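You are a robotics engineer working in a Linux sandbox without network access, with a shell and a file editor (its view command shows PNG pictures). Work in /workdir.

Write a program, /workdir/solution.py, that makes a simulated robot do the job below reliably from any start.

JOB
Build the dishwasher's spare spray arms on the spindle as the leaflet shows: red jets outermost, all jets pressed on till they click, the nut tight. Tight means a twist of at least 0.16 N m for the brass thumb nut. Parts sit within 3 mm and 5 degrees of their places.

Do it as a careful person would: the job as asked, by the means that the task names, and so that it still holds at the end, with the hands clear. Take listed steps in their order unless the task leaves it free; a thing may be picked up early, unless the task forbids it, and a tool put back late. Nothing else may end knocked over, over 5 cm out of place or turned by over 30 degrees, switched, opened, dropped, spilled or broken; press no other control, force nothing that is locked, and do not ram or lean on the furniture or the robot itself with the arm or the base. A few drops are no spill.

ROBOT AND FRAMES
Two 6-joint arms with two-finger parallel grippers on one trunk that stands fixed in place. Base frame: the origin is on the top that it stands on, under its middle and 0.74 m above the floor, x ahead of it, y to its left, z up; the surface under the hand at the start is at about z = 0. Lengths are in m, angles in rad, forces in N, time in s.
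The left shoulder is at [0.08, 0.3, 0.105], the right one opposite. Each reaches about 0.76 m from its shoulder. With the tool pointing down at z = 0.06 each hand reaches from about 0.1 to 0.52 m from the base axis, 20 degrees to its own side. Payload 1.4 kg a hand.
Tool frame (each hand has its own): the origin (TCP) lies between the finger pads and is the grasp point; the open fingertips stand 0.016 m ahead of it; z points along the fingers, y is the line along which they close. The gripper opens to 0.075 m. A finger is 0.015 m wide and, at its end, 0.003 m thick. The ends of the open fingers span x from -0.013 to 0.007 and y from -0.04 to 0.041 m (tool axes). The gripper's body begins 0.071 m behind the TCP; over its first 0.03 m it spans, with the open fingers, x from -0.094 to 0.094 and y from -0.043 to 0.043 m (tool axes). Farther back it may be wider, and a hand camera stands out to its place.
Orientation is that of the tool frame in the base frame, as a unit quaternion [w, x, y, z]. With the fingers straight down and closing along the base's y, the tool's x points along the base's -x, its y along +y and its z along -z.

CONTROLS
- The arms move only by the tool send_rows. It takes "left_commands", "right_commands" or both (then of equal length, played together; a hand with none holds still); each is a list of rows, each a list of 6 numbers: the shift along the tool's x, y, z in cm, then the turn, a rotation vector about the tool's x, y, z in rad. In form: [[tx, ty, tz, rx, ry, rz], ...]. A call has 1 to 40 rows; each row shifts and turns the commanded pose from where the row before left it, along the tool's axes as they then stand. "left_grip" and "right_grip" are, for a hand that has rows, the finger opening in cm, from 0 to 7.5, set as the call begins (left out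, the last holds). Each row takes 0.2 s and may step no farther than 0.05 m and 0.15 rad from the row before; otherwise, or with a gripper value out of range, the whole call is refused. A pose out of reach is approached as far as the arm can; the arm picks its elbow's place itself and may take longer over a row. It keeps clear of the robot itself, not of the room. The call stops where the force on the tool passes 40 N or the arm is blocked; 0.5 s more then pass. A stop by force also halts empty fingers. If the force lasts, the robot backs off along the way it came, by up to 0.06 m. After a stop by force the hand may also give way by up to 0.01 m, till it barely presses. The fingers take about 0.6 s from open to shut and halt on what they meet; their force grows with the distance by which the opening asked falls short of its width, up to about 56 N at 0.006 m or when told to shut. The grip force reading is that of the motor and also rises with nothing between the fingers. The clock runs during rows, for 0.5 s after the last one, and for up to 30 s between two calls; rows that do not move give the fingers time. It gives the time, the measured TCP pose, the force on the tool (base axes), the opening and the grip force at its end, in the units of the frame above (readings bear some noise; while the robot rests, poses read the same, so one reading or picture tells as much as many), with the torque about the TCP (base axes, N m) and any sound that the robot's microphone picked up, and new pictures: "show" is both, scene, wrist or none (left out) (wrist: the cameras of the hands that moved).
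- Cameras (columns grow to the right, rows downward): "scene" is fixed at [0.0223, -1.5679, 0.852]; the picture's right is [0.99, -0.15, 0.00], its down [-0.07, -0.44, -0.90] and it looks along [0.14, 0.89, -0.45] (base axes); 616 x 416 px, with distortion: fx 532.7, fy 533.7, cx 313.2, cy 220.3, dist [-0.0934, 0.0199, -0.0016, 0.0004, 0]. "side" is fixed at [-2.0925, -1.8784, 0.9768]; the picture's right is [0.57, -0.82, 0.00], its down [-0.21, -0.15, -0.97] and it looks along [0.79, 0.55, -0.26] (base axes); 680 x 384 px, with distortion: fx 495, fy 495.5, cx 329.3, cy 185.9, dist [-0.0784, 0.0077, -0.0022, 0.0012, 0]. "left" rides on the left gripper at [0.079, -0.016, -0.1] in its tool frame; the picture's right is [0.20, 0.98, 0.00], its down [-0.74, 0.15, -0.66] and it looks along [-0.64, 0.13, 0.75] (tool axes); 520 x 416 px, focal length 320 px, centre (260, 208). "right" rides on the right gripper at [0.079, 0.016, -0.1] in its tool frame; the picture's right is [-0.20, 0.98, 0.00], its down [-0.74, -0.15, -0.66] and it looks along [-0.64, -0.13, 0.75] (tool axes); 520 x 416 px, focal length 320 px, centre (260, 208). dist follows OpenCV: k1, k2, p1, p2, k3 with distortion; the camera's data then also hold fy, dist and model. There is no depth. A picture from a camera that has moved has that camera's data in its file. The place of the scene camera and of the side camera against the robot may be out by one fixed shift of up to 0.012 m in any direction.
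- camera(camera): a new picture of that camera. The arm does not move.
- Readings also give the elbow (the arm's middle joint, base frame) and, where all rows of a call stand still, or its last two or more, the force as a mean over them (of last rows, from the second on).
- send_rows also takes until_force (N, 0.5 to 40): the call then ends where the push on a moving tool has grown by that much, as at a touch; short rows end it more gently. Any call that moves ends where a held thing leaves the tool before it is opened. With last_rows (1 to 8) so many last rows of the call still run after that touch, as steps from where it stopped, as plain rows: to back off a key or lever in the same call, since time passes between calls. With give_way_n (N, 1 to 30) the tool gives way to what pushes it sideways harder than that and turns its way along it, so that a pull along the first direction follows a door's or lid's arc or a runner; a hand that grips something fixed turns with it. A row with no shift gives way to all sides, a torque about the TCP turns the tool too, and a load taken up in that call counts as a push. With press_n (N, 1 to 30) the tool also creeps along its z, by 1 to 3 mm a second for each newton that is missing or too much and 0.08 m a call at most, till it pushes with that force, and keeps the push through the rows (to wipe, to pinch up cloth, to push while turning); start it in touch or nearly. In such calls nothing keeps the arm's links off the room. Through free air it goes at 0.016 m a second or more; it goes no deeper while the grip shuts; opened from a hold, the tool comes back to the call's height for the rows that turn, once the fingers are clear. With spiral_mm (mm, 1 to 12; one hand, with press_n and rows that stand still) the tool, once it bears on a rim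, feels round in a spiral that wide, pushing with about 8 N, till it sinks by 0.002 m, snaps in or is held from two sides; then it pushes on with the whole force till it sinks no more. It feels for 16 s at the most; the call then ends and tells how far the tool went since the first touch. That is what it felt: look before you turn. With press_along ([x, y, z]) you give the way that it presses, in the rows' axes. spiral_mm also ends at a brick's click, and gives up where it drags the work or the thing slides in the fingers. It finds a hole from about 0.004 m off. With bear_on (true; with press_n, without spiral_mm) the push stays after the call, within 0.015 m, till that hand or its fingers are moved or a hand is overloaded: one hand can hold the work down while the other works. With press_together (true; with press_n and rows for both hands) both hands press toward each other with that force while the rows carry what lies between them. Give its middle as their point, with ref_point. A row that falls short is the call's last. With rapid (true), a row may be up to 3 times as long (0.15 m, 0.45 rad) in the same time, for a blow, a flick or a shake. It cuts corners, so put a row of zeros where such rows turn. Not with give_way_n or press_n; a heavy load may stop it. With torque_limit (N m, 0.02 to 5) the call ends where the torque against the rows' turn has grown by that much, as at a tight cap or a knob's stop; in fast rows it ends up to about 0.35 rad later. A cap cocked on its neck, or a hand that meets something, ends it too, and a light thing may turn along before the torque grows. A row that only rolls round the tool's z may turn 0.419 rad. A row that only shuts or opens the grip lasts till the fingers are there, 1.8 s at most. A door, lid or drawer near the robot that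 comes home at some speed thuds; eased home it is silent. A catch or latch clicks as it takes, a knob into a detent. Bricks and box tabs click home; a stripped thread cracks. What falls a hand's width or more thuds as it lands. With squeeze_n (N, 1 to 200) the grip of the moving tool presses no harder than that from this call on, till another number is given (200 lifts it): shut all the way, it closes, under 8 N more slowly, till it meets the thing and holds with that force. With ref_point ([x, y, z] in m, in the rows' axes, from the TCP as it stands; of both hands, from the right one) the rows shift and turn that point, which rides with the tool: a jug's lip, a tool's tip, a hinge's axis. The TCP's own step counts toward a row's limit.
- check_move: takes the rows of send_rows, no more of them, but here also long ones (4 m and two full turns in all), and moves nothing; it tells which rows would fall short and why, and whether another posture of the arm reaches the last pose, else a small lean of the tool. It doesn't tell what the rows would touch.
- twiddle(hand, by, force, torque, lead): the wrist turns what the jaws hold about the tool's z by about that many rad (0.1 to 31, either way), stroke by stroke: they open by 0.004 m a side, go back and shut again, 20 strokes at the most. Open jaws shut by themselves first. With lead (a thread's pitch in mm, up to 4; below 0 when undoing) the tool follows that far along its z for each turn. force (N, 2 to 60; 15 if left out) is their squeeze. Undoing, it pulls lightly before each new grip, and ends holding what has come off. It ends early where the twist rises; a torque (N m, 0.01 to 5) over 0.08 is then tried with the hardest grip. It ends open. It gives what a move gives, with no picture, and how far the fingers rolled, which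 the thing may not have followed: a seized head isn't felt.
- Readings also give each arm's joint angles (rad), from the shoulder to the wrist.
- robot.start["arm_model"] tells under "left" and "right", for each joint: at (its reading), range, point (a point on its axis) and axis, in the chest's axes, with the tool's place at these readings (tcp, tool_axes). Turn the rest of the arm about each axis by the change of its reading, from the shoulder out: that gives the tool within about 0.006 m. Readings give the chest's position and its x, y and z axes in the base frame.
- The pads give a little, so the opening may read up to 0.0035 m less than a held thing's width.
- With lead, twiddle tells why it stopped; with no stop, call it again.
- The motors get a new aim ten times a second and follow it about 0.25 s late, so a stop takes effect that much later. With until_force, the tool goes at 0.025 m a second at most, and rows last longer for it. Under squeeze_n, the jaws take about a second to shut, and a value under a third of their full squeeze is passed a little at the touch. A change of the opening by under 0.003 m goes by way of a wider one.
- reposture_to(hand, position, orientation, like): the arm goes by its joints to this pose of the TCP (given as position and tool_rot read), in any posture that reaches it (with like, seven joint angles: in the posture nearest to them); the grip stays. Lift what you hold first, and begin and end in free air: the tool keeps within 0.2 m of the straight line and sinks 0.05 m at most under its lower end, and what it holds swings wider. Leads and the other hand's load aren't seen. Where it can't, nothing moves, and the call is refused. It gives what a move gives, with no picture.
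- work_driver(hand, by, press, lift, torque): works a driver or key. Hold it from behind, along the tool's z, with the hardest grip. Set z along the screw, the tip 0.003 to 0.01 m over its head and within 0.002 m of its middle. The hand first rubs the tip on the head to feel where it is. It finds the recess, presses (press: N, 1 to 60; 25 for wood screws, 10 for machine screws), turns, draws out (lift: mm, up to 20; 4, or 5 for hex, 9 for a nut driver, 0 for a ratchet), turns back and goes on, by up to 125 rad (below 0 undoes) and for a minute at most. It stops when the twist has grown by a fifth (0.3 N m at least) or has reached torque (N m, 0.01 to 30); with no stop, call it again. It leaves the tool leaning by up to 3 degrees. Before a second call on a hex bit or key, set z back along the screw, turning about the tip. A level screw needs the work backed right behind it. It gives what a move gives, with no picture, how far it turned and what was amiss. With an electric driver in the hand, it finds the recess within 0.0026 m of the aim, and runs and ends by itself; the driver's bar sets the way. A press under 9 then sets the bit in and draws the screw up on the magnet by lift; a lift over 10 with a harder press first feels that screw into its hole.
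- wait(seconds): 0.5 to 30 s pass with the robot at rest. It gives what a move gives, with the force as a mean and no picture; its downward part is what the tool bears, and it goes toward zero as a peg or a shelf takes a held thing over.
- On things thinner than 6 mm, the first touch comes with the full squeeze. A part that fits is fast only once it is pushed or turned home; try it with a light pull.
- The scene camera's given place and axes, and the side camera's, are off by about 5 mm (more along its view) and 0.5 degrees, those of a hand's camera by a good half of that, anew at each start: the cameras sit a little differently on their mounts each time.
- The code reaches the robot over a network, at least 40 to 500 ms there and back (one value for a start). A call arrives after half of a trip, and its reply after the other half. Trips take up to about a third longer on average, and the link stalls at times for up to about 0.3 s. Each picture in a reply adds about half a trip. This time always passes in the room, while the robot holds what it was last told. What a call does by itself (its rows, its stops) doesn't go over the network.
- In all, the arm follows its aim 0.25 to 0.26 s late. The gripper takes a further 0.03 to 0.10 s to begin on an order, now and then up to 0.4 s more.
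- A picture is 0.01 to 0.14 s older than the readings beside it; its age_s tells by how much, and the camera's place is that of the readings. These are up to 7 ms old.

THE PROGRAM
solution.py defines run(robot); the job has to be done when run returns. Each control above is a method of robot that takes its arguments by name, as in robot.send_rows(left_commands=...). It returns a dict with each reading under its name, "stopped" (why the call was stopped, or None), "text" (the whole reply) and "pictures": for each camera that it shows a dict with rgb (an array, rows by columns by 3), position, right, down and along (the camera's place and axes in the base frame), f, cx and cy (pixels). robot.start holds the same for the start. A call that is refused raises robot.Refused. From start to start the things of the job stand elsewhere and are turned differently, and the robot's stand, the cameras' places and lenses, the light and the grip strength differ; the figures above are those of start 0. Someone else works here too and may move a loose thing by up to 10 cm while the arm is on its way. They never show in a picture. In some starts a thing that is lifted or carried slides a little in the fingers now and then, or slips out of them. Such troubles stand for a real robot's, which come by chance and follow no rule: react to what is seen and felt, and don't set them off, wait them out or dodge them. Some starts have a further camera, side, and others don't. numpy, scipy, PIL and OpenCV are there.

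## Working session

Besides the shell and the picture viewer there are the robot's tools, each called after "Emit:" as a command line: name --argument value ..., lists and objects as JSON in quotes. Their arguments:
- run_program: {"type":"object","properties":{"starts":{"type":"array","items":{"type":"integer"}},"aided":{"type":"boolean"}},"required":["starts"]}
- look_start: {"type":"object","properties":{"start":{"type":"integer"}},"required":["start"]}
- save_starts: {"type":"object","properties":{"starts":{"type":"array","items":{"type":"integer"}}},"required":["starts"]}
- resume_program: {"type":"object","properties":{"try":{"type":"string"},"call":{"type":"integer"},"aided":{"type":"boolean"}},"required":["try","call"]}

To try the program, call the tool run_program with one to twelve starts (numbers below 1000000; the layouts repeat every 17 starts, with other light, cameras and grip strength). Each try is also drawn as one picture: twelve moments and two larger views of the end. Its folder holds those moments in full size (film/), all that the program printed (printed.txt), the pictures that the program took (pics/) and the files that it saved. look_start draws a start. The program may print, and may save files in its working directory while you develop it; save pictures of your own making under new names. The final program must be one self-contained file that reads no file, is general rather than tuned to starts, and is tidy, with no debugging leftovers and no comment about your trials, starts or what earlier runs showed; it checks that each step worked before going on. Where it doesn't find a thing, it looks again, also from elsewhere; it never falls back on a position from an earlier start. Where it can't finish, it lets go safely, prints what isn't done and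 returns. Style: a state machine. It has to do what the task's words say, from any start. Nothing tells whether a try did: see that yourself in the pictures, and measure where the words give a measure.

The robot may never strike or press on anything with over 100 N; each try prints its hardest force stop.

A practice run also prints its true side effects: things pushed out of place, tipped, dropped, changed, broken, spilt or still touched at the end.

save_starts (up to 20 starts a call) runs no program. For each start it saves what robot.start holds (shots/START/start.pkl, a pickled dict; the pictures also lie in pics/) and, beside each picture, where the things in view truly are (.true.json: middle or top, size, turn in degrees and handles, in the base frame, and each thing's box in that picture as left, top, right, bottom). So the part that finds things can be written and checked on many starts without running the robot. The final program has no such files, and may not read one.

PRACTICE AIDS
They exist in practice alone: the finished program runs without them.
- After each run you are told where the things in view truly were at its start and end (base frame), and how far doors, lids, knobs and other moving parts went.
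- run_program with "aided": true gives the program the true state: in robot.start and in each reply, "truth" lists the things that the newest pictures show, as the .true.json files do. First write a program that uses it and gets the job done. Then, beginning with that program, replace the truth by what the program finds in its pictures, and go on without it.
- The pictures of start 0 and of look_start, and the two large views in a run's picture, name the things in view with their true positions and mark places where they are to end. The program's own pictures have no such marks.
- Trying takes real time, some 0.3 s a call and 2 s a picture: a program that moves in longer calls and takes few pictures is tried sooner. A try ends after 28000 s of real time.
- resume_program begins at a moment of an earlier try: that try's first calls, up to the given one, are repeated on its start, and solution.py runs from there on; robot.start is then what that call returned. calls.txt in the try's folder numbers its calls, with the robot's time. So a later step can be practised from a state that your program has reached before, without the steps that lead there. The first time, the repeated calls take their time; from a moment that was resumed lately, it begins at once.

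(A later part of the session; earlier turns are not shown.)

```bash
cd /workdir && cat src/f_plan.py
```

```text
# ---------------------------------------------------------------------------- keeping clear

class Body:
    """A hand, and the part in it, as balls."""
    WRIST = np.array([(-0.105, 0, -0.165), (-0.044, 0, -0.19), (-0.044, 0, -0.24)])   # tool frame, at no roll

    def __init__(self, hand, opening, hold=None):
        x, z, thickness = polyline(FINGER, np.array([0.007, 0.007, 1])).T
        balls = [np.c_[x, side * (opening / 2 + share * thickness), z, 0 * x] for side in (-1, 1) for share in (0, 1)]
        balls.append(list(product(np.linspace(-0.082, -0.006, 6), np.linspace(-0.03, 0.03, 4), [-0.084], [0.014])))
        camera = hand.mount[0] - 0.015 * hand.mount[1][:, 2]
        balls.append(np.insert(np.linspace([-0.01, 0, -0.12], camera, 9), 3, 0.009, axis=1))
        balls.append([(*camera, 0.021), (-0.044, 0, -0.11, 0.036), (-0.044, 0, -0.15, 0.036)])
        if hold is not None:
            balls.append(np.insert(hold.corners(), 3, 0.003, axis=1))
        balls = np.concatenate(balls)
        self.hand, self.centres, self.sizes = hand, balls[:, :3], np.r_[balls[:, 3], [0.043] * len(self.WRIST)]

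    def at(self, joints):
        pieces = []
        for centres, angles in ((self.centres, joints), (self.WRIST, joints * [1, 1, 1, 1, 1, 0])):
            position, axes = self.hand.planned(angles)
            pieces.append(position[..., None, :] + centres @ axes.swapaxes(-1, -2))
        return np.concatenate(pieces, -2), self.sizes


class Obstacles:
    """All that a hand may hit, taken as solid down to the bench; so the way straight up is always free."""

    def __init__(self, bench, hand, without=None, yaws=None):
        self.prisms = []
        for thing in bench.loose():
            if thing is not without:
                self.add_part(thing.kind, thing.top, thing.yaw)
        self.add(bench.axis(0.009), 0.045)
        self.add(bench.axis(0.029), 0.021)
        self.add(bench.axis(SPINDLE_TIP), 0.0067)
        for kind, (_, _, top) in zip(bench.stack, bench.stack_sections()):
            if kind is without:
                continue
            yaw = (yaws or bench.yaws).get(kind, 0.0)
            self.add_part(kind, bench.axis(top), yaw)
            for (arm, distance), jet in bench.jets.items():
                if arm is kind:
                    self.add(bench.nipple(arm, distance, yaw) + (jet.height - NIPPLE) * UP, jet.radius)
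        self.of_the_job = len(self.prisms)
        self.add((0, 0, 0.08), 0.05)
        self.add((-0.01, 0, 0.8), 0.03)
        for other in bench.hands:
            x, y, _ = other.chain.shoulder + other.error[12:15]
            self.add((x, y, 0.012), 0.04, (0, 0.075))
            self.add((x, y, 0.16 if other is hand else 0.5), 0.05 if other is hand else 0.08)
        self.prisms = np.array(self.prisms, np.float32)
        self.origin = bench.axis(0)
        self.blocks = [(LEAFLET_FOOT, -LEAFLET_HALF_WIDTH, LEAFLET_HALF_WIDTH, LEAFLET_HEIGHT, LEAFLET_LEAN),
                       (WALL, -9, 9, 9, 0), *NEIGHBOURS]

    def add(self, top, radius, half=(0, 0)):
        """An upright prism: all within `radius` of the line from top - half to top + half."""
        self.prisms.append((*top, radius, *half[:2]))

    def add_part(self, kind, top, yaw):
        self.add(top, kind.radius)
        if kind.is_arm:
            self.add(top - NIPPLE * UP, kind.half_width, (kind.half_length - kind.half_width / 2) * level(yaw))
            self.add(top, 0.004, kind.nipples[-1] * level(yaw))

    @staticmethod
    def outside(*gaps):
        """The distance to a corner, from the distances beyond its faces."""
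        return np.sqrt(sum(np.maximum(gap, 0) ** 2 for gap in gaps)) + np.minimum(np.maximum.reduce(gaps), 0)

    def covers(self, thing):
        """Whether something taller than the loose parts stands over a thing, so that it can't be lifted."""
        nearby = copy(self)
        nearby.prisms, nearby.blocks = self.prisms[:self.of_the_job], []
        return nearby.clearance(thing.corners(), 0.006, lift=0.036) < 0

    def clearance(self, centres, sizes, floor=False, lift=0.0):
        """For each set of balls, how near they come to anything, up to 0.05 m."""
        x, y, z = np.ascontiguousarray(np.moveaxis(centres + lift * UP, -1, 0), np.float32)
        sizes = np.float32(sizes)
        low, high = ([extreme(a + sign * (sizes + 0.05), initial=-sign * 9) for a in (x, y, z)]
                     for extreme, sign in ((np.min, -1), (np.max, 1)))
        nearest = z - MAT if floor else np.full_like(z, 9)
        for px, py, top, radius, hx, hy in self.prisms:
            if top > low[2] and low[0] < px + abs(hx) + radius and px - abs(hx) - radius < high[0] \
                    and low[1] < py + abs(hy) + radius and py - abs(hy) - radius < high[1]:
                dx, dy = x - px, y - py
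                share = np.clip((dx * hx + dy * hy) / (hx * hx + hy * hy + np.float32(1e-12)), -1, 1)
                dx, dy = dx - share * hx, dy - share * hy
                nearest = np.minimum(nearest, self.outside(np.sqrt(dx * dx + dy * dy) - radius, z - top))
        x, y = x - np.float32(self.origin[0]), y - np.float32(self.origin[1])
        for front, right, left, height, lean in self.blocks:
            before = (front - x) * float(np.cos(lean)) + z * float(np.sin(lean))
            nearest = np.minimum(nearest, self.outside(before, np.maximum(right - y, y - left), z - height))
        return np.minimum((nearest - sizes).min(-1), 0.05)


def column(body, obstacles, position, axes, seed=None):
    """Postures from a pose straight up, till the hand is well clear or can go no higher."""
    joints, room = body.hand.solve(position + np.arange(13)[:, None] * 0.01 * UP, np.broadcast_to(axes, (13, 3, 3)), seed)
    enough = (obstacles.clearance(*body.at(joints), floor=True) > 0.03)[:-1] | (room[1:] < 0.03)
    return joints[:np.append(enough, True).argmax() + 1]


def route(body, obstacles, start, end, rolls=(0.0,)):
    """Corners of a clear way between two postures, by way of raised and rolled ones. None if there is none."""
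    chain = body.hand.chain

    def raised(joints):
        steps = [[0, *(amount * np.array(way)), 0, roll] for amount in (0.12, 0.25, 0.4, 0.6)
                 for way in ((-1, 0, 0), (-1, 0, 1), (-1, 0.7, 0), (0, -1, 1)) for roll in rolls]
        return [joints] + [np.clip(joints + step, chain.low + 0.05, chain.high - 0.05) for step in steps]

    def gaps(path):
        return obstacles.clearance(*body.at(path), floor=True)

    def cost(a, b, least):
        clear = gaps(polyline([a, b], 0.035))
        crowding = np.sum(np.maximum(0.03 - clear, 0) ** 2) / 0.02 ** 2
        return np.linalg.norm(b - a) + crowding if clear.min() > least else np.inf

    lows = [min(0.006, gaps(joints) - 0.002) for joints in (start, end)]
    outs, ins = ([(cost(joints, via, least), via) for via in raised(joints)] for joints, least in zip((start, end), lows))
    best, way = np.inf, None
    pairs = [(first + second, np.linalg.norm(a - b), a, b) for first, a in outs for second, b in ins]
    for ends, length, a, b in sorted(pairs, key=lambda pair: pair[0] + pair[1]):
        if ends + length > best - 0.05 or ends == np.inf:
            break
        total = ends + cost(a, b, min(lows))
        if total < best:
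            best, way = total, [start, a, b, end]
    return way


# ---------------------------------------------------------------------------- choosing grasps

GRASP_POINT = np.array([0.0, 0.0, 0.014])     # near the fingers' ends; it goes on the part's axis
TILTS = (0.0, 0.15, 0.3, 0.45, 0.6, 0.72, 0.8)
YAWS = np.radians(np.arange(0, 360, 15))
STROKE = 6                                    # of the nut, in steps of YAWS
HOVER = 0.04
MOVE_ONLY = 8                                 # the cost of a carry that leaves a fallen part lying
ROOMY, SNUG = 0.014, 0.008                    # how much wider than a part the fingers open


@dataclass(eq=False)
class Hold:
    """How a part sits in a hand: its foot and its axes in the tool frame."""
    kind: Kind
    foot: np.ndarray
    axes: np.ndarray
    tilt: float
    by_bar: bool
    lean: float = 0.0        # of the hand to one side while it picks; the pads then tip the part likewise

    @classmethod
    def planned(cls, kind, tilt, skew=0.0, higher=0.0, outward=0.0):
        tool = tool_axes(skew, tilt)
        height = kind.grip + higher + 0.006 * abs(np.sin(tilt)) + 0.002 * np.cos(tilt)
        beyond = 0.003 * tilt * level(skew)      # slanted fingers reach past the axis, or they squeeze the part out
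        return cls(kind, GRASP_POINT - (beyond + [outward, 0, height]) @ tool, tool.T, tilt, outward != 0)

    @property
    def tilt_cost(self):
        return 0.8 * self.tilt ** 2 + 4 * max(self.tilt - 0.55, 0)

    @property
    def width(self):
        return 2 * (self.kind.half_width if self.by_bar else self.kind.radius)

    def tool_pose(self, foot, yaw):
        """Where the tool has to be for the part to stand upright there."""
        axes = rotation(np.multiply.outer(yaw, UP)) @ rotation([self.lean, 0, 0]) @ self.axes.T
        return foot - axes @ self.foot, axes

    def yaw(self, axes):
        """How the part is turned while the tool has these axes."""
        bar = axes @ self.axes[:, 0]
        return np.arctan2(bar[1], bar[0])

    def corners(self):
        return part_corners(self.kind, self.foot, self.axes)


@dataclass(eq=False)
class Goal:
    """Where a part's foot is to go, and from how far above it is lowered."""
    foot: np.ndarray
    hover: float
    yaw: float = None        # wanted of an arm
    nipple: tuple = None     # (arm, distance) for a jet
    aside: bool = False      # only put down on the mat


@dataclass(eq=False)
class Plan:
    cost: float
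    hand: Hand
    thing: Thing
    goal: Goal
    hold: Hold
    opening: float
    pick_yaw: float
    place_yaw: float
    release: Hold = None     # of a fallen part: how the hand stands to let go


def goals_for(bench, kind):
    if kind.is_jet:
        return [Goal(bench.nipple(*place) - NIPPLE * UP, NIPPLE + 0.016, nipple=place)
                for place in JET_PLACES[kind] if place not in bench.jets]
    return [Goal(bench.axis(kind.seat), SPINDLE_TIP + 0.013 - kind.seat, WANTED_YAW.get(kind))]


def postures(hand, holds, foot, yaws, hover):
    """For each hold at each yaw: the joints, and a cost that is infinite where the hand can't be there and above."""
    position, axes = (np.array(part) for part in zip(*(hold.tool_pose(foot, yaws) for hold in holds)))
    joints, costs = np.zeros(position.shape[:2] + (6,)), np.full(position.shape[:2], np.inf)
    away = position - hand.chain.shoulder
    distance = np.linalg.norm(away[..., :2], axis=-1)
    near = (distance < 0.68) & (np.abs(wrap(heading_of(axes) - np.arctan2(away[..., 1], away[..., 0]))) < 2.3)
    if near.any():
        both, room = hand.solve(np.stack([position[near], position[near] + hover * UP]), np.stack([axes[near]] * 2))
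        joints[near], room = both[0], room.min(0)
        elbow, roll = both[0, :, 2], both[0, :, 5]
        strain = 0.04 * roll ** 2 + 3 * np.maximum(1.3 - elbow, 0) ** 2 + 20 * np.maximum(0.17 - distance[near], 0)
        strain += sum(3 * np.exp(-((both[..., 1:] - bad[1:]) ** 2).sum(-1) / 0.3 ** 2).max(0) for bad in hand.troublesome)
        costs[near] = np.where(room > 0.035, 0.02 / np.maximum(room, 0.035) + strain, np.inf)
    return joints, costs


def with_crowding(joints, costs, body, obstacles, lift=0.0):
    """These costs, raised where the hand comes near something and infinite where it would touch."""
    costs, reached = costs.copy(), costs < np.inf
    clear = obstacles.clearance(*body.at(joints[reached]), lift=lift)
    costs[reached] += np.where(clear > 0.0025, (0.008 / np.maximum(clear, 0.0025)) ** 2, np.inf)
    return costs


def grasps(kind, higher=0.0):
    """The holds to choose from. An arm may also be taken askew, or by its bar."""
    ways = [(0.0, 0.0)]
    if kind.is_arm:
        ways += [(skew, 0.0) for skew in (-0.4, -0.2, 0.2, 0.4)] + [(0.0, outward) for outward in (-0.06, 0.06)]
    return [Hold.planned(kind, tilt, skew, higher * (not outward), outward) for tilt in TILTS for skew, outward in ways]


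class Picks:
    """The ways in which one hand could pick one thing up."""

    def __init__(self, bench, hand, thing):
        self.bench, self.hand, self.thing = bench, hand, thing
        kind, self.yaws = thing.kind, np.r_[YAWS, YAWS + YAWS[1] / 2]
        inside, across_edge = bench.inside_mat(thing.top)
        if kind.is_arm:
            self.yaws = thing.yaw + np.array([0, np.pi])
        elif bench.leans(thing):     # closing across the edge, the pads set it nearly upright
            self.yaws = across_edge + np.pi / 2 + np.add.outer([0, np.pi], [-0.25, 0, 0.25]).ravel()
        higher = max(0.0, MAT - thing.foot[2]) if inside > -kind.radius - 0.015 else 0.0
        self.styles = [(0.0, higher, 0.0, ROOMY), (1.0, higher, 0.0, SNUG)]     # cost, height, lean, opening
        if not kind.is_jet and kind is not RING:
            self.styles.append((1.0, 0.011 - kind.grip, 0.0, ROOMY))
        if not kind.is_arm and kind is not RING:
            self.styles += [(3.0, higher + 0.001, lean, ROOMY) for lean in (-0.17, 0.17)]
        self.known = {}

    def postures(self, higher, lean):
        if (higher, lean) not in self.known:
            holds = [replace(hold, lean=lean) for hold in grasps(self.thing.kind, higher)]
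            self.known[higher, lean] = holds, *postures(self.hand, holds, self.thing.foot, self.yaws, HOVER)
        return self.known[higher, lean]

    def hidden(self, joints, obstacles):
        """Whether something stands between the thing and the camera, while the hand is above it."""
        camera = self.hand.camera(joints)[0] + HOVER * UP
        line = self.thing.top + np.linspace(0.1, 0.9, 17)[:, None] * (camera - self.thing.top)[..., None, :]
        return obstacles.clearance(line, 0.008) < 0

    def options(self, arm_yaws=None):
        """For each grasp the best way: its cost, the hold, the opening and the yaw."""
        thing, obstacles = self.thing, Obstacles(self.bench, self.hand, self.thing, arm_yaws)
        covered = obstacles.covers(thing)
        options = []
        for extra, higher, lean, gap in self.styles:
            if lean and min(option[0] for row in options for option in row) < extra:
                break
            opening, (holds, joints, costs) = 2 * thing.kind.radius + gap, self.postures(higher, lean)
            costs = with_crowding(joints, costs, Body(self.hand, opening), obstacles) + (np.inf if covered else extra)
            costs = costs + 2 * self.hidden(joints, obstacles)
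            options.append([(row.min() + hold.tilt_cost, hold, opening, self.yaws[row.argmin()])
                            for row, hold in zip(costs, holds)])
        return [min(styles, key=lambda option: option[0]) for styles in zip(*options)]


def place_options(bench, hand, holds, goal, without=None):
    """For each hold: the cost of bringing the part to a goal so, and the best yaw."""
    kind = holds[0].kind
    yaws = YAWS + (goal.yaw or 0.0)
    costs = with_crowding(*postures(hand, holds, goal.foot, yaws, goal.hover), Body(hand, 2 * kind.radius + ROOMY),
                          Obstacles(bench, hand, without), 0.0 if goal.aside else 0.008)
    if goal.yaw is not None:
        astray = np.abs(wrap(YAWS, np.pi if kind.is_arm else 2 * np.pi))
        costs = costs + np.where(astray < 0.01, 0, np.inf if goal.aside else 3 + 2 * astray)
    costs = costs + [[(2 if goal.aside else np.inf) if hold.by_bar else 0] for hold in holds]
    if kind is NUT and not goal.aside:
        costs = np.max([np.roll(costs, step, axis=1) for step in range(STROKE + 1)], axis=0)
    return [(row.min(), yaws[row.argmin()]) for row in costs]


def carries(bench, things, goals):
    """The best plan for each thing to each goal, by one hand; its cost is infinite if there is none."""
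    holds = grasps(things[0].kind)
    plans = {}
    for hand in bench.hands:
        picks = {thing: Picks(bench, hand, thing).options() for thing in things}
        for goal in goals:
            places = place_options(bench, hand, holds, goal, things[0] if len(things) == 1 else None)
            for thing in things:
                options = [Plan(first + second, hand, thing, goal, *pick, place_yaw)
                           for (first, *pick), (second, place_yaw) in zip(picks[thing], places)]
                plans[thing, goal] = min(options + [plans.get((thing, goal), options[0])], key=lambda plan: plan.cost)
    return plans


def plan_fitting(bench, things, goals):
    """The first carry of the best pairing of things with goals."""
    plans = carries(bench, things, goals)
    count = min(len(things), len(goals))
    pairings = [[plans[pair] for pair in zip(chosen, order)]
                for chosen in combinations(things, count) for order in permutations(goals, count)]
    return min(min(pairings, key=lambda pairing: sum(min(plan.cost, 30) for plan in pairing)), key=lambda plan: plan.cost)


def free_spots(bench, kind, without=None):
    """Goals on the mat with room around them, now and when the kind's turn comes; the handiest first."""
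    xs, ys = (np.arange(low + 0.025, high - 0.025, 0.025) for low, high in bench.mat.T)
    spots = np.array(list(product(xs, ys, [MAT])))
    yaw = np.pi / 2 if kind.is_arm else 0.0
    corners = part_corners(kind, spots[:, None], rotation(yaw * UP))
    room = np.min([Obstacles(state, bench.hands[0], without).clearance(corners, 0.0)
                   for state in (bench, bench.foreseen(kind))], axis=0)
    reach = np.array([np.linalg.norm((spots - hand.chain.shoulder)[:, :2], axis=1) for hand in bench.hands])
    crowded = np.maximum(0.13 - np.linalg.norm(spots - bench.axis(MAT), axis=1), 0)
    goals = []
    for i in np.argsort(np.maximum(reach.max(0), 0.45) + np.maximum(reach.min(0), 0.36) + 2 * crowded - 5 * room):
        if room[i] > 0.015 and all(np.linalg.norm(spots[i] - goal.foot) > 0.04 for goal in goals):
            goals.append(Goal(spots[i], HOVER, yaw if kind.is_arm else None, aside=True))
    return goals


def plan_relay(bench, thing, nipple=None):
    """A carry to a spot from which a hand can take the thing on to its place, when its turn comes."""
    later = bench.foreseen(thing.kind)
    later.things = [other for other in later.things if other is not thing]
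    goals = [goal for goal in goals_for(later, thing.kind) if nipple in (None, goal.nipple)]
    best = None
    for spot in free_spots(bench, thing.kind, thing)[:8]:
        first = carries(bench, [thing], [spot])[thing, spot]
        if first.cost < np.inf:
            there = Thing(thing.kind, spot.foot + thing.kind.height * UP, spot.yaw or 0.0)
            second = min(plan.cost for plan in carries(later, [there], goals).values())
            first.cost += second
            if best is None or first.cost < best.cost:
                best = first
            if second < 1.3:
                break
    return best if best is not None and best.cost < np.inf else None


def upendings(kind):
    """Ways to handle a fallen part: their cost, and the holds for picking and for letting go. Tilting the hand
    from one side to the other gives it nearly a quarter turn; the dear ways only move it to where that can be done."""
    tumbling = np.hypot(kind.radius, kind.fallen.height / 2) - 0.0045 - kind.grip
    ways = [(cost, Hold.planned(kind, first, skew), Hold.planned(kind, second, skew, tumbling))
            for cost, first, second, skew in ((0, 0.8, -0.62, np.pi), (0.5, -0.55, 0.85, 0),
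                                              (2, 0.6, -0.62, np.pi), (2, -0.4, 0.85, 0))]
    for tilt, quarters in product(TILTS, range(4)):
        hold = replace(Hold.planned(kind, tilt, quarters * np.pi / 2), by_bar=quarters % 2 * kind.half_width > 0)
        ways.append((MOVE_ONLY + hold.tilt_cost, hold, hold))
    return ways


def plan_upending(bench, thing):
    """The best next step to stand a fallen part up, or None."""
    kind, part = thing.kind, thing.kind.fallen
    (extras, picks, releases), opening = zip(*upendings(kind)), 2 * kind.radius + ROOMY
    yaws = YAWS if kind is not ON_SIDE[part] else thing.yaw + np.array([0.0] if part in UPTURNED else [0.0, np.pi])
    tumbles = [hold for cost, hold, _ in upendings(ON_SIDE[part]) if cost < 1]
    plans = []
    for hand in bench.hands:
        obstacles = Obstacles(bench, hand, thing)

        def costs(holds, foot, angles):
            return with_crowding(*postures(hand, holds, foot, angles, HOVER), Body(hand, opening), obstacles)

        firsts = costs(picks, thing.foot, yaws) + np.array(extras)[:, None]
        if firsts.min() == np.inf or obstacles.covers(thing):
            continue
        for spot, way in product(free_spots(bench, part, thing)[:6], np.argsort(firsts.min(1))[:4]):
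            seconds = costs([releases[way]], spot.foot, YAWS)[0]
            if kind is not ON_SIDE[part] or extras[way] >= MOVE_ONLY:
                seconds = seconds + np.minimum(costs(tumbles, spot.foot, YAWS).min(0), MOVE_ONLY)
            yaw = YAWS[seconds.argmin()]
            plans.append(Plan(firsts[way].min() + seconds.min(), hand, thing, replace(spot, yaw=yaw), picks[way], opening,
                              yaws[firsts[way].argmin()], yaw, releases[way]))
    return min((plan for plan in plans if plan.cost < np.inf), key=lambda plan: plan.cost, default=None)


def plan_turn(bench, arm, angle):
    """A hand and a hold for turning an arm on the spindle between loosely closed fingers."""
    places = (np.array(arm.nipples[1:]) + arm.nipples[:-1]) / 2
    holds = [Hold.planned(arm, tilt, skew, outward=outward)
             for tilt in TILTS for skew in (0.0, np.pi) for outward in places if outward]
    yaws = bench.yaws[arm] + np.linspace(0, angle, 5)
    options = []
    for hand in bench.hands:
        costs = with_crowding(*postures(hand, holds, bench.axis(arm.seat), yaws, 0.03),
                              Body(hand, 2 * arm.half_width + ROOMY), Obstacles(bench, hand, arm))
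        options += [(row.max() + hold.tilt_cost, hand, hold) for row, hold in zip(costs, holds)]
    cost, hand, hold = min(options, key=lambda option: option[0])
    return (hand, hold) if cost < np.inf else None


def plan_unblocking(bench, things):
    """Turns of the arms on the spindle that let a hand get at one of these things, or None."""
    angles = np.radians([0, 20, -20, 40, -40, 65, -65, 90])
    picks = [Picks(bench, hand, thing) for hand in bench.hands for thing in things]
    best, least = None, np.inf
    for turns in sorted(product(angles, repeat=len(bench.yaws)), key=lambda t: np.abs(t).sum() + np.count_nonzero(t))[1:]:
        effort = 2 * (np.abs(turns).sum() + np.count_nonzero(turns))
        if effort > least:
            break
        yaws = {arm: yaw + turn for (arm, yaw), turn in zip(bench.yaws.items(), turns)}
        cost = effort + min(option[0] for ways in picks for option in ways.options(yaws))
        if cost < least:
            best, least = yaws, cost
    return best


def plan_view(bench, window, points, weights, seed):
    """Of many random postures, the clear one whose picture should show the most of these points."""
    low, high = [-1.6, -0.6, 0.65, 0.6, 1.1, -1.9], [1.6, 1.2, 2.2, 1.45, 2.0, 1.9]
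    joints = np.random.default_rng(seed).uniform(low, high, (1500, 6))
    options = []
    for hand in bench.hands:
        place, axes = hand.camera(joints)
        handy = np.flatnonzero((axes[:, 2, 2] < -0.55) & (place[:, 2] > 0.17) & (place[:, 2] < 0.36))
        gains = [weights @ replace(window[hand], place=place[i], axes=axes[i]).shows(points) for i in handy]
        best = handy[np.argsort(gains)[::-1][:60]]
        obstacles = Obstacles(bench, hand)
        for i in best[obstacles.clearance(*Body(hand, OPEN).at(joints[best]), floor=True) > 0.035][:10]:
            shown = np.flatnonzero(replace(window[hand], place=place[i], axes=axes[i]).shows(points))
            lines = points[shown, None] + np.linspace(0.12, 0.8, 12)[:, None] * (place[i] - points[shown, None])
            options.append((weights[shown] @ (obstacles.clearance(lines, 0.0) > 0), hand, joints[i]))
    return max(options, key=lambda option: option[0])[1:] if options else None
```

```bash
cd /workdir && head -300 src/g_job.py
```

```text
# ---------------------------------------------------------------------------- the job

# Joint postures that together show the bench in reach of a hand; the last is out of the other's way.
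SURVEY = np.array([
    [0.0, -0.4, 2.0, 1.1, 1.2, -1.3], [0.8, 0.0, 1.7, 1.4, 1.9, -1.6], [0.7, -0.1, 1.8, 1.35, 1.6, 0.0],
    [0.7, -0.6, 2.1, 1.1, 1.9, 1.2], [0.9, 0.4, 1.0, 1.4, 1.9, 0.9], [0.4, 0.4, 1.2, 1.3, 1.4, 1.3],
    [0.4, 0.2, 1.4, 1.4, 1.3, 1.7], [0.7, 0.2, 1.4, 1.3, 1.2, 1.8], [0.6, -0.1, 1.6, 1.4, 1.3, 1.9],
    [0.3, -0.3, 1.9, 1.4, 1.2, 1.5], [-0.2, 0.0, 1.7, 1.3, 1.1, 1.4], [-0.5, 0.4, 1.1, 1.2, 1.2, 1.8],
    [-0.6, 0.2, 1.1, 1.4, 1.2, 1.9], [-0.7, 0.1, 1.4, 1.4, 1.2, 1.8], [-1.1, -0.3, 1.9, 1.4, 1.1, 1.7],
    [-1.0, -0.2, 1.7, 1.4, 1.2, 1.3], [-1.3, -0.4, 2.0, 1.4, 1.3, 1.8], [-1.4, -0.1, 1.8, 1.4, 1.3, 1.0],
    [-0.9, -0.2, 1.8, 1.4, 1.57, 0.0]])
PARK = SURVEY[-1]
JOINT_STEP = 0.14
AWKWARD = 2.5            # a carry that costs more is better made by way of a free spot
# Where a jet is sent till it clicks: height over its seat and shift along the bar. The soft arm makes
# about 0.5 N of each millimetre. The sweeps find a nipple that was missed; the last steps lift it off again.
PRESSING = np.array([(-2, 0), (-6, 0), (-10, 0), (-14, 0), (3, 0), (3, 5), (3, -5), (2, 0), (-6, 0), (-14, 0),
                     (2, 0), (2, 8), (2, -8), (2, 0), (-8, 0), (-16, 0), (-22, 0),
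                     (-8, 0), (0, 0), (4, 0), (8, 0), (12, 0)]) * 1e-3
# How far aside a part is set down, try by try, till its hole finds the spindle; x is the hand's heading.
PECKS = np.vstack([np.zeros(3), 0.003 * level(np.radians([90, 270, 30, 210, 330, 150]))])


class Stuck(Exception):
    """The job can't go on."""


class Job:
    """The state machine. Each state is a method that returns the next one."""

    def __init__(self, robot):
        self.robot = robot
        self.hands = [Hand(robot, side) for side in ("right", "left")]
        self.bench = Bench(self.hands)
        self.hand = self.hands[0]        # the one at work
        self.window = {}                 # for each hand, a picture masked by its open fingers only
        self.plan = None
        self.hold = None                 # of the part in the hand
        self.cleared = set()             # things that need no moving aside
        self.doubted = []                # places where a hand came and did not see its part
        self.wanted = None               # weights over the bench of where to search
        self.turning = None
        self.nut_seat = None             # where the hand has to take the nut's foot
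        self.lead = np.zeros(3)          # how far the hand is sent beyond it
        self.tight = False
        self.tries = Counter()

    def run(self):
        state = self.survey
        while state is not None:
            try:
                state = state()
            except (Halted, self.robot.Refused) as reason:
                print("stopped:", reason)
                state = self.recover if state != self.give_up else None
            except Stuck as reason:
                print("can't go on:", reason)
                state = self.give_up if state != self.give_up else None
        undone = [kind.name for kind in PARTS if self.bench.missing(kind)] + ["tightening the nut"] * (not self.tight)
        print("not done: " + ", ".join(undone) if undone else "done")

    @property
    def step(self):
        return len(self.bench.stack) + len(self.bench.jets)

    @property
    def nut(self):
        """Where the nut's foot is, on the thread."""
        return self.nut_seat + self.bench.proud * UP

    def count(self, what, most):
        """Counts a try at something, within the present step of the leaflet."""
        key = what, self.step
        self.tries[key] += 1
        if self.tries[key] > most:
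            raise Stuck(f"too many tries at {what}")
        return self.tries[key]

    # -- moving and looking

    def use(self, hand):
        """Makes this the hand at work, with the other one out of its way."""
        if hand is not self.hand:
            self.park()
            self.hand = hand

    def park(self):
        if np.abs(self.hand.aim - PARK).max() > 0.01:
            self.travel(joints=PARK, opening=OPEN)

    def travel(self, pose=None, joints=None, opening=None):
        """Takes the hand up, across, and down to a pose (or to a posture in the open)."""
        hand, obstacles = self.hand, Obstacles(self.bench, self.hand)
        up = column(Body(hand, hand.opening, self.hold), obstacles, *hand.planned(hand.aim), hand.aim)
        body = Body(hand, hand.opening if opening is None else opening, self.hold)
        ends = up[-1], joints if pose is None else column(body, obstacles, *pose)[-1]
        corners = route(body, obstacles, *ends) or route(body, obstacles, *ends, rolls=(-1.6, -0.8, 0.0, 0.8, 1.6))
        if corners is None:
            raise Halted("no clear way")
        if len(up) > 1:
            hand.glide(up[1:])
        hand.sag = hand.sag / 2
        legs = [polyline([a, b], JOINT_STEP) for a, b in zip(corners, corners[1:]) if a is not b]
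        path = np.vstack([np.vstack([leg, leg[-1]]) for leg in legs])
        hand.follow(path, rest=1, opening=opening)
        hand.anchor()
        if pose is not None and np.linalg.norm(hand.settle(*pose, 0.004, 0.003, tries=2, spacing=0.01)) > 0.012:
            hand.abandon_move()
            hand.anchor()
            raise Halted("the arm strays from its way")

    def held_corners(self):
        position, axes = self.hand.now()
        return None if self.hold is None else position + self.hold.corners() @ axes.T

    def look(self, expected=None):
        shot = self.hand.shot()
        self.bench.observe(shot, self.held_corners(), expected)
        self.bench.adjust(2)
        return shot.locate()

    def look_at(self, points, weights):
        """Takes a picture from where it shows the most of these points."""
        view = plan_view(self.bench, self.window, points, weights, self.count("looking", 60))
        if view is None:
            raise Stuck("no place to look from")
        self.use(view[0])
        self.travel(joints=view[1], opening=OPEN)
        return self.look()

    def rise(self, opening):
        """Lets go, and goes straight up as far as is needed and possible."""
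        hand = self.hand
        hand.grip(opening)
        self.hold = None
        hand.glide(column(Body(hand, opening), Obstacles(self.bench, hand), *hand.planned(hand.aim), hand.aim), 6)

    def measure_hold(self, shot, loose):
        """Corrects the hold by where a picture shows the part. Gives the shift, or None if it doesn't sit as it should."""
        hold, kind = self.hold, self.hold.kind
        position, axes = self.hand.pose(shot.prepare().joints)
        upward, pivot = axes @ hold.axes[:, 2], position + axes @ GRASP_POINT
        top = position + axes @ hold.foot + kind.height * upward
        fitted, quality = trace_part(shot, kind, top, 0.006, upward, 0.03)
        swings = [] if kind.is_jet else [rotation(angle * axes[:, 1]) for angle in (-0.3, 0.3)]
        swung = [trace_part(shot, kind, pivot + turn @ (top - pivot), 0.006, turn @ upward, 0.03)[1] for turn in swings]
        if quality < 0.52 or max(swung, default=0) > quality + 0.03:
            return None
        shift = shot.shift_onto(shot.project(fitted), top, loose)
        hold.foot = hold.foot + shift @ axes
        hold.foot[1] = np.clip(hold.foot[1], -0.0008, 0.0008)
        if kind.is_arm:
            yaw = hold.yaw(axes)
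            found, score = bar_yaw(shot, kind, top + shift, yaw + np.radians(np.arange(-20, 20, 0.4)))
            if score > 0.4:
                hold.axes = hold.axes @ rotation((found - yaw) * UP)
        return shift

    def sight_goal(self, shot):
        """Where the held part's foot has to go, as this hand sees it from close by."""
        bench, goal = self.bench, self.plan.goal
        if goal.nipple:
            (arm, distance), top = goal.nipple, bench.nipple(*goal.nipple)
            pixel, swing = find_nipple(shot, arm, top), 15 * distance * level(bench.yaws[arm] + np.pi / 2)
            return top - NIPPLE * UP + (0 if pixel is None else shot.shift_onto(pixel, top, swing))
        foot, last = bench.axis(self.hold.kind.seat), bench.spindle.sightings[-1]
        if last.joints is not shot.joints:
            return foot
        return foot + shot.shift_onto(last.bearing * shot.focal + shot.centre, bench.spindle.top + last.lift * UP)

    def holding(self):
        """Whether the fingers are as far apart as the planned hold has them."""
        return -0.004 < self.hand.opening - self.plan.hold.width < 0.002

    def held_foot(self):
        position, axes = self.hand.now()
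        return position + axes @ self.hold.foot

    def over_goal(self, height, offset=0.0):
        """The tool's pose that has the held part's foot this far above its goal."""
        return self.hold.tool_pose(self.plan.goal.foot + height * UP + offset, self.plan.place_yaw)

    def hand_relative(self, offsets):
        """Offsets along and across the hand's heading, in base axes."""
        return offsets @ rotation(heading_of(self.hand.now()[1]) * UP).T

    # -- states: finding out

    def survey(self):
        self.count("the survey", 3)
        for hand in self.hands:
            if np.abs(hand.aim - hand.chain.home).max() < 0.05:
                lifts = hand.now()[0] + np.array([[0, 0, 0.02], [0, 0, 0.04], [-0.01, 0, 0.06]])
                hand.follow(hand.solve(lifts, tool_axes(0.0, np.array([0.05, 0.2, 0.35])), hand.joints)[0])
                hand.anchor()
        self.hands[1].follow(polyline([self.hands[1].aim, PARK], JOINT_STEP))
        shots = []
        for hand in self.hands:
            for posture in SURVEY:
                hand.follow(polyline([hand.aim, posture], JOINT_STEP), rest=2)
                shots.append(hand.shot())
            self.window[hand] = copy(shots[-1]).prepare()
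            self.window[hand].clear = cv2.erode(self.window[hand].clear, np.ones((41, 41)), borderValue=0)
        return self.choose if self.bench.survey(shots) else self.survey

    def search(self):
        """Looks where a part is most likely to be, and wherever no picture has shown the bench yet."""
        points = self.bench.axis(0) + BENCH_GRID
        if self.wanted is None:
            self.wanted = self.bench.unseen + 0.02
            if self.doubted:
                self.wanted += 4 * np.exp(-(np.linalg.norm((points - self.doubted[-1])[:, :2], axis=1) / 0.1) ** 2)
            self.wanted *= (np.min([np.linalg.norm(points - h.chain.shoulder, axis=1) for h in self.hands], 0) < 0.66) & \
                (points[:, 0] > 0.03)
        shot = self.look_at(points, self.wanted)
        self.wanted *= np.where(shot.shows(points), 0.15, 1)
        self.wanted *= np.where(replace(self.window[self.hand], place=shot.place, axes=shot.axes).shows(points), 0.6, 1)
        return self.choose

    def choose(self):
        """Decides what comes next."""
        bench = self.bench
        kind = next((kind for kind in PARTS if bench.missing(kind)), None)
        if kind is None:
            return self.inspect if self.tight else self.reach_nut
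        if not bench.loose(kind):
            return self.search
        if kind is WIDE and any(len(bench.loose(k)) < bench.missing(k) for k in PARTS) and self.tries["stocktaking"] < 8:
            self.tries["stocktaking"] += 1
            return self.search
        self.wanted = None
        self.count("the " + kind.name, 40)
        if kind is WIDE and self.plan_clearing():
            return self.fetch
        tolerance = 0.035 if kind in (BUSH, NUT) else 0.15
        astray = [arm for arm in bench.yaws if abs(bench.astray(arm)) > tolerance and self.tries[arm, kind] < 4]
        later = bench.foreseen(kind) if astray else bench
        self.plan = plan_fitting(later, bench.loose(kind)[:bench.missing(kind)], goals_for(later, kind))
        leaning = bench.leans(self.plan.thing)
        if self.plan.cost > AWKWARD or leaning:
            relay = plan_relay(bench, self.plan.thing, self.plan.goal.nipple)
            if relay is not None and (relay.cost < self.plan.cost or leaning):
                self.plan = relay
                return self.fetch
        if self.plan.cost == np.inf:
            return self.unblock
        if astray:
            self.tries[astray[0], kind] += 1
            self.turning = astray[0], bench.astray(astray[0])
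            return self.turn_arm
        return self.fetch

    def unblock(self):
        """No hand can get at a part: looks at it closely, then turns the arms away or moves a neighbour aside."""
        bench, thing = self.bench, self.plan.thing
        if self.count(f"getting at the {thing.kind.name}", 10) % 3 != 1:
            yaws = plan_unblocking(bench, [thing])
            if yaws is not None:
                self.turning = max(((arm, yaws[arm] - bench.yaws[arm]) for arm in yaws), key=lambda turn: abs(turn[1]))
                return self.turn_arm
            for other in sorted(bench.loose(), key=thing.gap):
                if other is not thing and thing.gap(other) < 0.06 and (relay := plan_relay(bench, other)) is not None:
                    self.plan = relay
                    return self.fetch
        self.look_at(circle(thing.top, 0.03, count=8)[0], np.ones(8))
        return self.choose

    def plan_clearing(self):
        """Plans to move aside a part that the arms would hinder once they are on. False if there is none."""
        for kind in PARTS[PARTS.index(WIDE) + 1:]:
            later = self.bench.foreseen(kind)
            things = [thing for thing in self.bench.loose(kind)[:kind.count] if thing not in self.cleared]
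            plans = carries(later, things, goals_for(later, kind)) if things else {}
            for thing in things:
                cost = min(plan.cost for plan in plans.values() if plan.thing is thing)
                self.plan = plan_relay(self.bench, thing) if cost > AWKWARD else None
                if self.plan is not None and self.plan.cost < cost + 1:
                    return True
                self.cleared.add(thing)
        return False

    # -- states: carrying

    def fetch(self):
        """Goes above the part, and makes sure that it still lies there."""
        plan, thing = self.plan, self.plan.thing
        self.use(plan.hand)
        top, yaw = thing.top.copy(), thing.yaw
        self.travel(plan.hold.tool_pose(thing.foot + HOVER * UP, plan.pick_yaw), opening=plan.opening)
        shot = self.look(thing)
        if not thing.seen_in(shot.joints) and all(np.linalg.norm(top - place) > 0.01 for place in self.doubted):
            print(f"the {thing.kind.name} isn't where it was")
            self.doubted.append(top)
            self.bench.strike_off(thing)
            return self.choose
        joints = self.hand.solve(*plan.hold.tool_pose(thing.foot, plan.pick_yaw))[0]
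        clear = Obstacles(self.bench, self.hand, thing).clearance(*Body(self.hand, plan.opening).at(joints))
        if np.linalg.norm(thing.top - top) > 0.005 or abs(wrap(thing.yaw - yaw, np.pi)) > 0.1 or clear < 0.001:
```

```bash
cd /workdir && tail -n +301 src/g_job.py
```

```text
            return self.choose
        return self.grasp

    def grasp(self):
        hand, plan, thing = self.hand, self.plan, self.plan.thing
        position, axes = plan.hold.tool_pose(thing.foot, plan.pick_yaw)
        hand.settle(position + (thing.kind.height - thing.kind.grip + 0.002) * UP, axes, 0.002, 0.003, tries=2)
        arrived = hand.settle(position, axes, 0.0012, 0.0012, tries=4)[2] < 0.004
        position, axes = hand.now()
        if arrived:
            hand.grip(0)
        self.bench.strike_off(thing)
        if not self.holding():
            print(f"the fingers didn't get the {thing.kind.name}")
            self.doubted.append(thing.top)
            self.rise(plan.opening)
            self.look()
            return self.choose
        if plan.release is not None:
            self.hold = plan.release
            return self.upend
        self.hold = replace(plan.hold, foot=(thing.foot - position) @ axes * [1, 0, 1], lean=0.0,
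                            axes=axes.T @ rotation(plan.pick_yaw * UP) @ rotation([plan.hold.lean, 0, 0]))
        plan.hold = replace(plan.hold, lean=0.0)
        self.measure_hold(hand.shot(), 0.8 * UP)
        return self.carry

    def carry(self):
        """Brings the part above its goal, and looks at both."""
        self.count("carrying", 30)
        plan, kind = self.plan, self.hold.kind
        if plan.goal.nipple:
            plan.goal.foot = self.bench.nipple(*plan.goal.nipple) - NIPPLE * UP
        cost, plan.place_yaw = place_options(self.bench, self.hand, [self.hold], plan.goal)[0]
        if cost == np.inf:
            return self.find_spot
        planned = plan.goal.foot
        self.travel(self.over_goal(plan.goal.hover))
        shot = self.look()
        if not self.holding():
            return self.recover
        shift = self.measure_hold(shot, 2 * UP)
        if plan.goal.aside:
            return self.put_down
        if shift is None:
            print(f"the {kind.name} has shifted in the fingers")
            return self.find_spot
        plan.goal.foot = self.sight_goal(shot)
        if np.linalg.norm(plan.goal.foot - planned) > 0.01:
            return self.carry
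        return self.press if kind.is_jet else self.start_nut if kind is NUT else self.thread

    def upend(self):
        """Brings a fallen part above a free spot, and tilts it on the way."""
        self.count("carrying", 30)
        self.travel(self.over_goal(self.plan.goal.hover))
        return self.put_down

    def find_spot(self):
        """The part can't be fitted as it is held, so it is to be put down."""
        for spot in free_spots(self.bench, self.hold.kind):
            if place_options(self.bench, self.hand, [self.hold], spot)[0][0] < np.inf:
                self.plan.goal = spot
                return self.carry
        raise Stuck("no free spot on the mat")

    def put_down(self):
        kind, foot = self.hold.kind, self.plan.goal.foot
        self.hand.settle(*self.over_goal(0.0), 0.003, 0.0012, tries=2, spacing=0.004)
        self.rise(2 * kind.radius + ROOMY)
        self.look()
        if all(np.linalg.norm(thing.foot - foot) > 0.02 for thing in self.bench.loose(kind)):
            self.doubted.append(foot)
        return self.choose

    # -- states: fitting

    def thread(self):
        """Lowers a part over the spindle's tip and shoulder to its seat."""
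        hand, kind, bench = self.hand, self.hold.kind, self.bench
        heights = np.array([SPINDLE_TIP + 0.004, SHOULDER + 0.004, SHOULDER - 0.009, kind.seat + 0.003]) - kind.seat
        offset = 0.0
        hand.settle(*self.over_goal(heights[0]), 0.001, 0.003)
        for above, below in zip(heights, heights[1:]):
            sag = hand.sag
            for attempt, offset in enumerate(offset + self.hand_relative(PECKS)):
                if attempt:
                    hand.sag = sag
                    hand.settle(*self.over_goal(above, offset), 0.001, 0.003, tries=2)
                if hand.settle(*self.over_goal(below, offset), 0.002, 0.003, tries=2)[2] < 0.004:
                    break
            else:
                print(f"the {kind.name} doesn't slide down")
                hand.sag = sag
                return self.back_off("threading")
        if not self.holding():
            return self.recover
        bench.stack.append(kind)
        if kind.is_arm:
            bench.yaws[kind] = self.plan.place_yaw
        self.rise(2 * kind.radius + ROOMY)
        return self.check_stack

    def back_off(self, what):
        """Lifts a part that didn't go on, for another try; each second time, it is put down and gripped anew."""
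        self.hand.glide(self.hand.line(*self.over_goal(self.plan.goal.hover), 0.005))
        return self.carry if self.count(what, 11) % 2 else self.find_spot

    def check_stack(self):
        """Makes sure by a picture that the last part sits on the spindle."""
        bench, shot = self.bench, self.look()
        top = bench.axis(bench.stack_sections()[-1][2])
        for _ in range(3):
            if bench.spindle.seen_in(shot.joints):
                return self.choose
            shot = self.look_at(circle(top, 0.02, count=8)[0] + 0.01 * UP, np.ones(8))
        if not bench.spindle.seen_in(shot.joints):
            print(f"the {bench.stack[-1].name} isn't on the spindle")
            bench.yaws.pop(bench.stack.pop(), None)
            self.tight = False
            self.doubted.append(top)
        return self.choose

    def press(self):
        """Presses a jet onto its nipple till it clicks."""
        hand, kind, goal = self.hand, self.hold.kind, self.plan.goal
        along = np.sign(goal.nipple[1]) * level(self.bench.yaws[goal.nipple[0]])
        # The arm tips outward under the push, and slanted fingers let the jet sit back a little.
        goal.foot = goal.foot + 0.0007 * along + self.hand_relative([0.0007, 0, 0])
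        hand.heard.clear()
        hand.settle(*self.over_goal(NIPPLE + 0.003), 0.001, 0.002)
        for height, shift in PRESSING:
            if not hand.hears("snap"):
                hand.glide(hand.line(*self.over_goal(height, shift * along), 0.002), calming=3)
        if not hand.hears("snap"):
            print(f"the {kind.name} didn't click")
            return self.back_off("pressing")
        self.bench.jets[goal.nipple] = kind
        position, axes = hand.now()
        hand.glide(hand.line(position - max((self.held_foot() - goal.foot)[2], 0) * UP, axes, 0.005))
        self.rise(2 * kind.radius + ROOMY)
        self.look()
        return self.choose

    def turn_arm(self):
        """Turns an arm on the spindle, with a finger on each side of its bar."""
        bench, (arm, angle) = self.bench, self.turning
        self.count("turning the arms", 20)
        for angle in np.clip(angle, -0.8, 0.8) * np.array([1, 0.5, 0.25]):
            if (found := plan_turn(bench, arm, angle)) is not None:
                break
        else:
            print(f"no hand can turn the {arm.name} just now")
            return self.choose
        (hand, hold), target, foot = found, bench.yaws[arm] + angle, bench.axis(arm.seat)
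        self.use(hand)
        planned, width = bench.yaws[arm], 2 * arm.half_width
        self.travel(hold.tool_pose(foot + 0.03 * UP, planned), opening=width + ROOMY)
        self.look()
        if abs(bench.yaws[arm] - planned) > 0.06:
            return self.choose
        hand.settle(*hold.tool_pose(foot, bench.yaws[arm]), 0.002, 0.002, tries=2)
        arc = np.linspace(bench.yaws[arm], target, int(abs(angle) / 0.04) + 3)
        hand.glide(hand.solve(*hold.tool_pose(foot, np.r_[[arc[0]] * 3, arc]), hand.aim)[0], opening=width + 0.002)
        hand.settle(*hold.tool_pose(foot, target), 0.001, 0.003, tries=2)
        bench.yaws[arm] = target
        self.rise(width + ROOMY)
        self.look()
        return self.choose

    def nut_arc(self, hold, foot, turn):
        """Joint waypoints that take the hand round the nut, to this far clockwise from a stroke's beginning."""
        done = wrap(self.plan.place_yaw - hold.yaw(self.hand.planned(self.hand.aim)[1]))
        turns = np.linspace(done, turn, int(abs(turn - done) / 0.12) + 2)[1:]
        return self.hand.solve(*hold.tool_pose(foot, self.plan.place_yaw - turns))[0]

    def start_nut(self):
        """Presses the nut lightly on the spindle's tip and turns it, till a light pull shows that the thread has it."""
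        hand, goal, on_tip = self.hand, self.plan.goal, SPINDLE_TIP - NUT.seat
        for offset in self.hand_relative(PECKS + [0.001, 0, 0]):      # slanted fingers let it sit back a little
            hand.settle(*self.over_goal(on_tip + 0.004, offset), 0.0008, 0.002)
            hand.glide(hand.line(*self.over_goal(on_tip - 0.009, offset), 0.002), calming=3)
            hand.follow(self.nut_arc(self.hold, goal.foot + offset + (on_tip - 0.013) * UP, YAWS[STROKE]), rest=1)
            (position, axes), foot = hand.now(), self.held_foot()
            hand.glide(hand.line(position + 0.012 * UP, axes, 0.004), calming=3)
            if not self.holding():
                return self.recover
            if (self.held_foot() - foot)[2] < 0.005:
                break
            hand.follow(self.nut_arc(self.hold, goal.foot + (on_tip + 0.009) * UP, 0.0))
        else:
            print("the thread didn't take the nut")
            return self.back_off("starting the nut")
        self.nut_seat = goal.foot + (foot - goal.foot + offset) * [0.5, 0.5, 0]
        self.bench.stack.append(NUT)
        self.bench.proud = NUT_CATCHES - NUT.seat
        self.hold = None
        hand.glide(hand.line(position, axes, 0.005))
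        return self.screw

    def reach_nut(self):
        """Brings the open fingers round the nut on its thread again."""
        plan = self.plan
        self.use(plan.hand)
        self.travel(plan.hold.tool_pose(self.nut + 0.02 * UP, plan.place_yaw), opening=2 * NUT.radius + ROOMY)
        self.hand.settle(*plan.hold.tool_pose(self.nut, plan.place_yaw))
        return self.tighten

    def regrip_nut(self):
        """Opens, goes back to a stroke's beginning, and learns how far the hand trails on that way."""
        hand, hold = self.hand, self.plan.hold
        hand.follow(np.vstack([[hand.aim] * 3, self.nut_arc(hold, self.nut + self.lead, 0.0)]), rest=1,
                    opening=2 * NUT.radius + ROOMY)
        position, axes = hand.now()
        miss = position + axes @ hold.foot - self.nut
        self.lead = np.clip(self.lead - 0.4 * miss, -0.005, 0.005)
        if np.abs(miss).max() > 0.003:
            sag = hand.sag
            hand.settle(*hold.tool_pose(self.nut, self.plan.place_yaw), 0.0025, 0.002)
            hand.sag = sag
        return miss

    def screw(self):
        """Runs the nut down by one stroke, with a grip that slips when it bears."""
        hand = self.hand
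        self.count("screwing the nut down", 45)
        self.bench.proud = max(0.0, self.bench.proud - NUT_PITCH * YAWS[STROKE] / (2 * np.pi))
        self.regrip_nut()
        stroke = self.nut_arc(self.plan.hold, self.nut + min(self.lead[2], 0) * UP, YAWS[STROKE])
        hand.follow(np.vstack([[hand.aim] * 5, stroke]), rest=1, opening=0, squeeze_n=35)
        if not self.holding():
            raise Halted("the fingers lost the nut")
        return self.tighten if hand.twist > 0.24 else self.screw

    def tighten(self):
        """Turns the nut on with the full grip, a little at a time, till the twist is well over what is asked."""
        self.regrip_nut()
        self.hand.grip(0)
        for turn in np.arange(0.055, 1.1, 0.055):
            self.hand.follow(self.nut_arc(self.plan.hold, self.nut, turn), rest=2)
            if self.hand.twist > 0.45:
                self.tight, self.bench.proud = True, 0.0
                self.rise(2 * NUT.radius + ROOMY)
                return self.check_stack
        return self.screw

    # -- states: ending

    def inspect(self):
        """A last look at how the arms stand."""
        bench = self.bench
        for arm in reversed(bench.yaws):
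            while arm not in bench.arms_seen:
                swings = [0.0] if self.count(f"seeing the {arm.name}", 16) % 2 else [0.0, 0.8, 1.6, 2.4]
                points = [bench.nipple(arm, d, bench.yaws[arm] + swing) for d in arm.nipples for swing in swings]
                self.look_at(points + 0.012 * UP, np.ones(len(points)))
            if abs(bench.astray(arm)) > 0.02 and self.tries[arm, None] < 4:
                self.tries[arm, None] += 1
                self.turning = arm, bench.astray(arm)
                return self.turn_arm
        self.park()
        return None

    def recover(self):
        """After a stop or a slip: finds out what the hand holds, and goes on from there."""
        self.count("recovering", 10)
        if self.bench.spindle is None:
            return self.survey
        self.hand.sag = np.zeros(6)
        if self.hold is not None and self.holding():
            return self.upend if self.hold.kind.fallen else self.carry
        if self.hold is not None:
            print(f"the {self.hold.kind.name} has slipped from the fingers")
            self.doubted.append(self.held_foot())
        self.rise(min(OPEN, max(self.hand.opening + SNUG, 0.045 if NUT in self.bench.stack else 0.03)))
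        if NUT in self.bench.stack:
            return self.check_stack
        self.look()
        return self.choose

    def give_up(self):
        """Puts down what the hand holds, on a free spot or else where it is, and takes the hand clear."""
        self.tries.clear()
        if self.hold is not None:
            with suppress(Halted, Stuck):
                self.find_spot()
                self.carry()
        if self.hold is not None:
            self.plan.goal = Goal(self.held_foot() * [1, 1, 0] + MAT * UP, HOVER, aside=True)
            self.plan.place_yaw = self.hold.yaw(self.hand.now()[1])
            self.put_down()
        if self.bench.spindle is not None:
            self.rise(min(OPEN, self.hand.opening + SNUG))
            self.park()
        return None


def run(robot):
    Job(robot).run()
```

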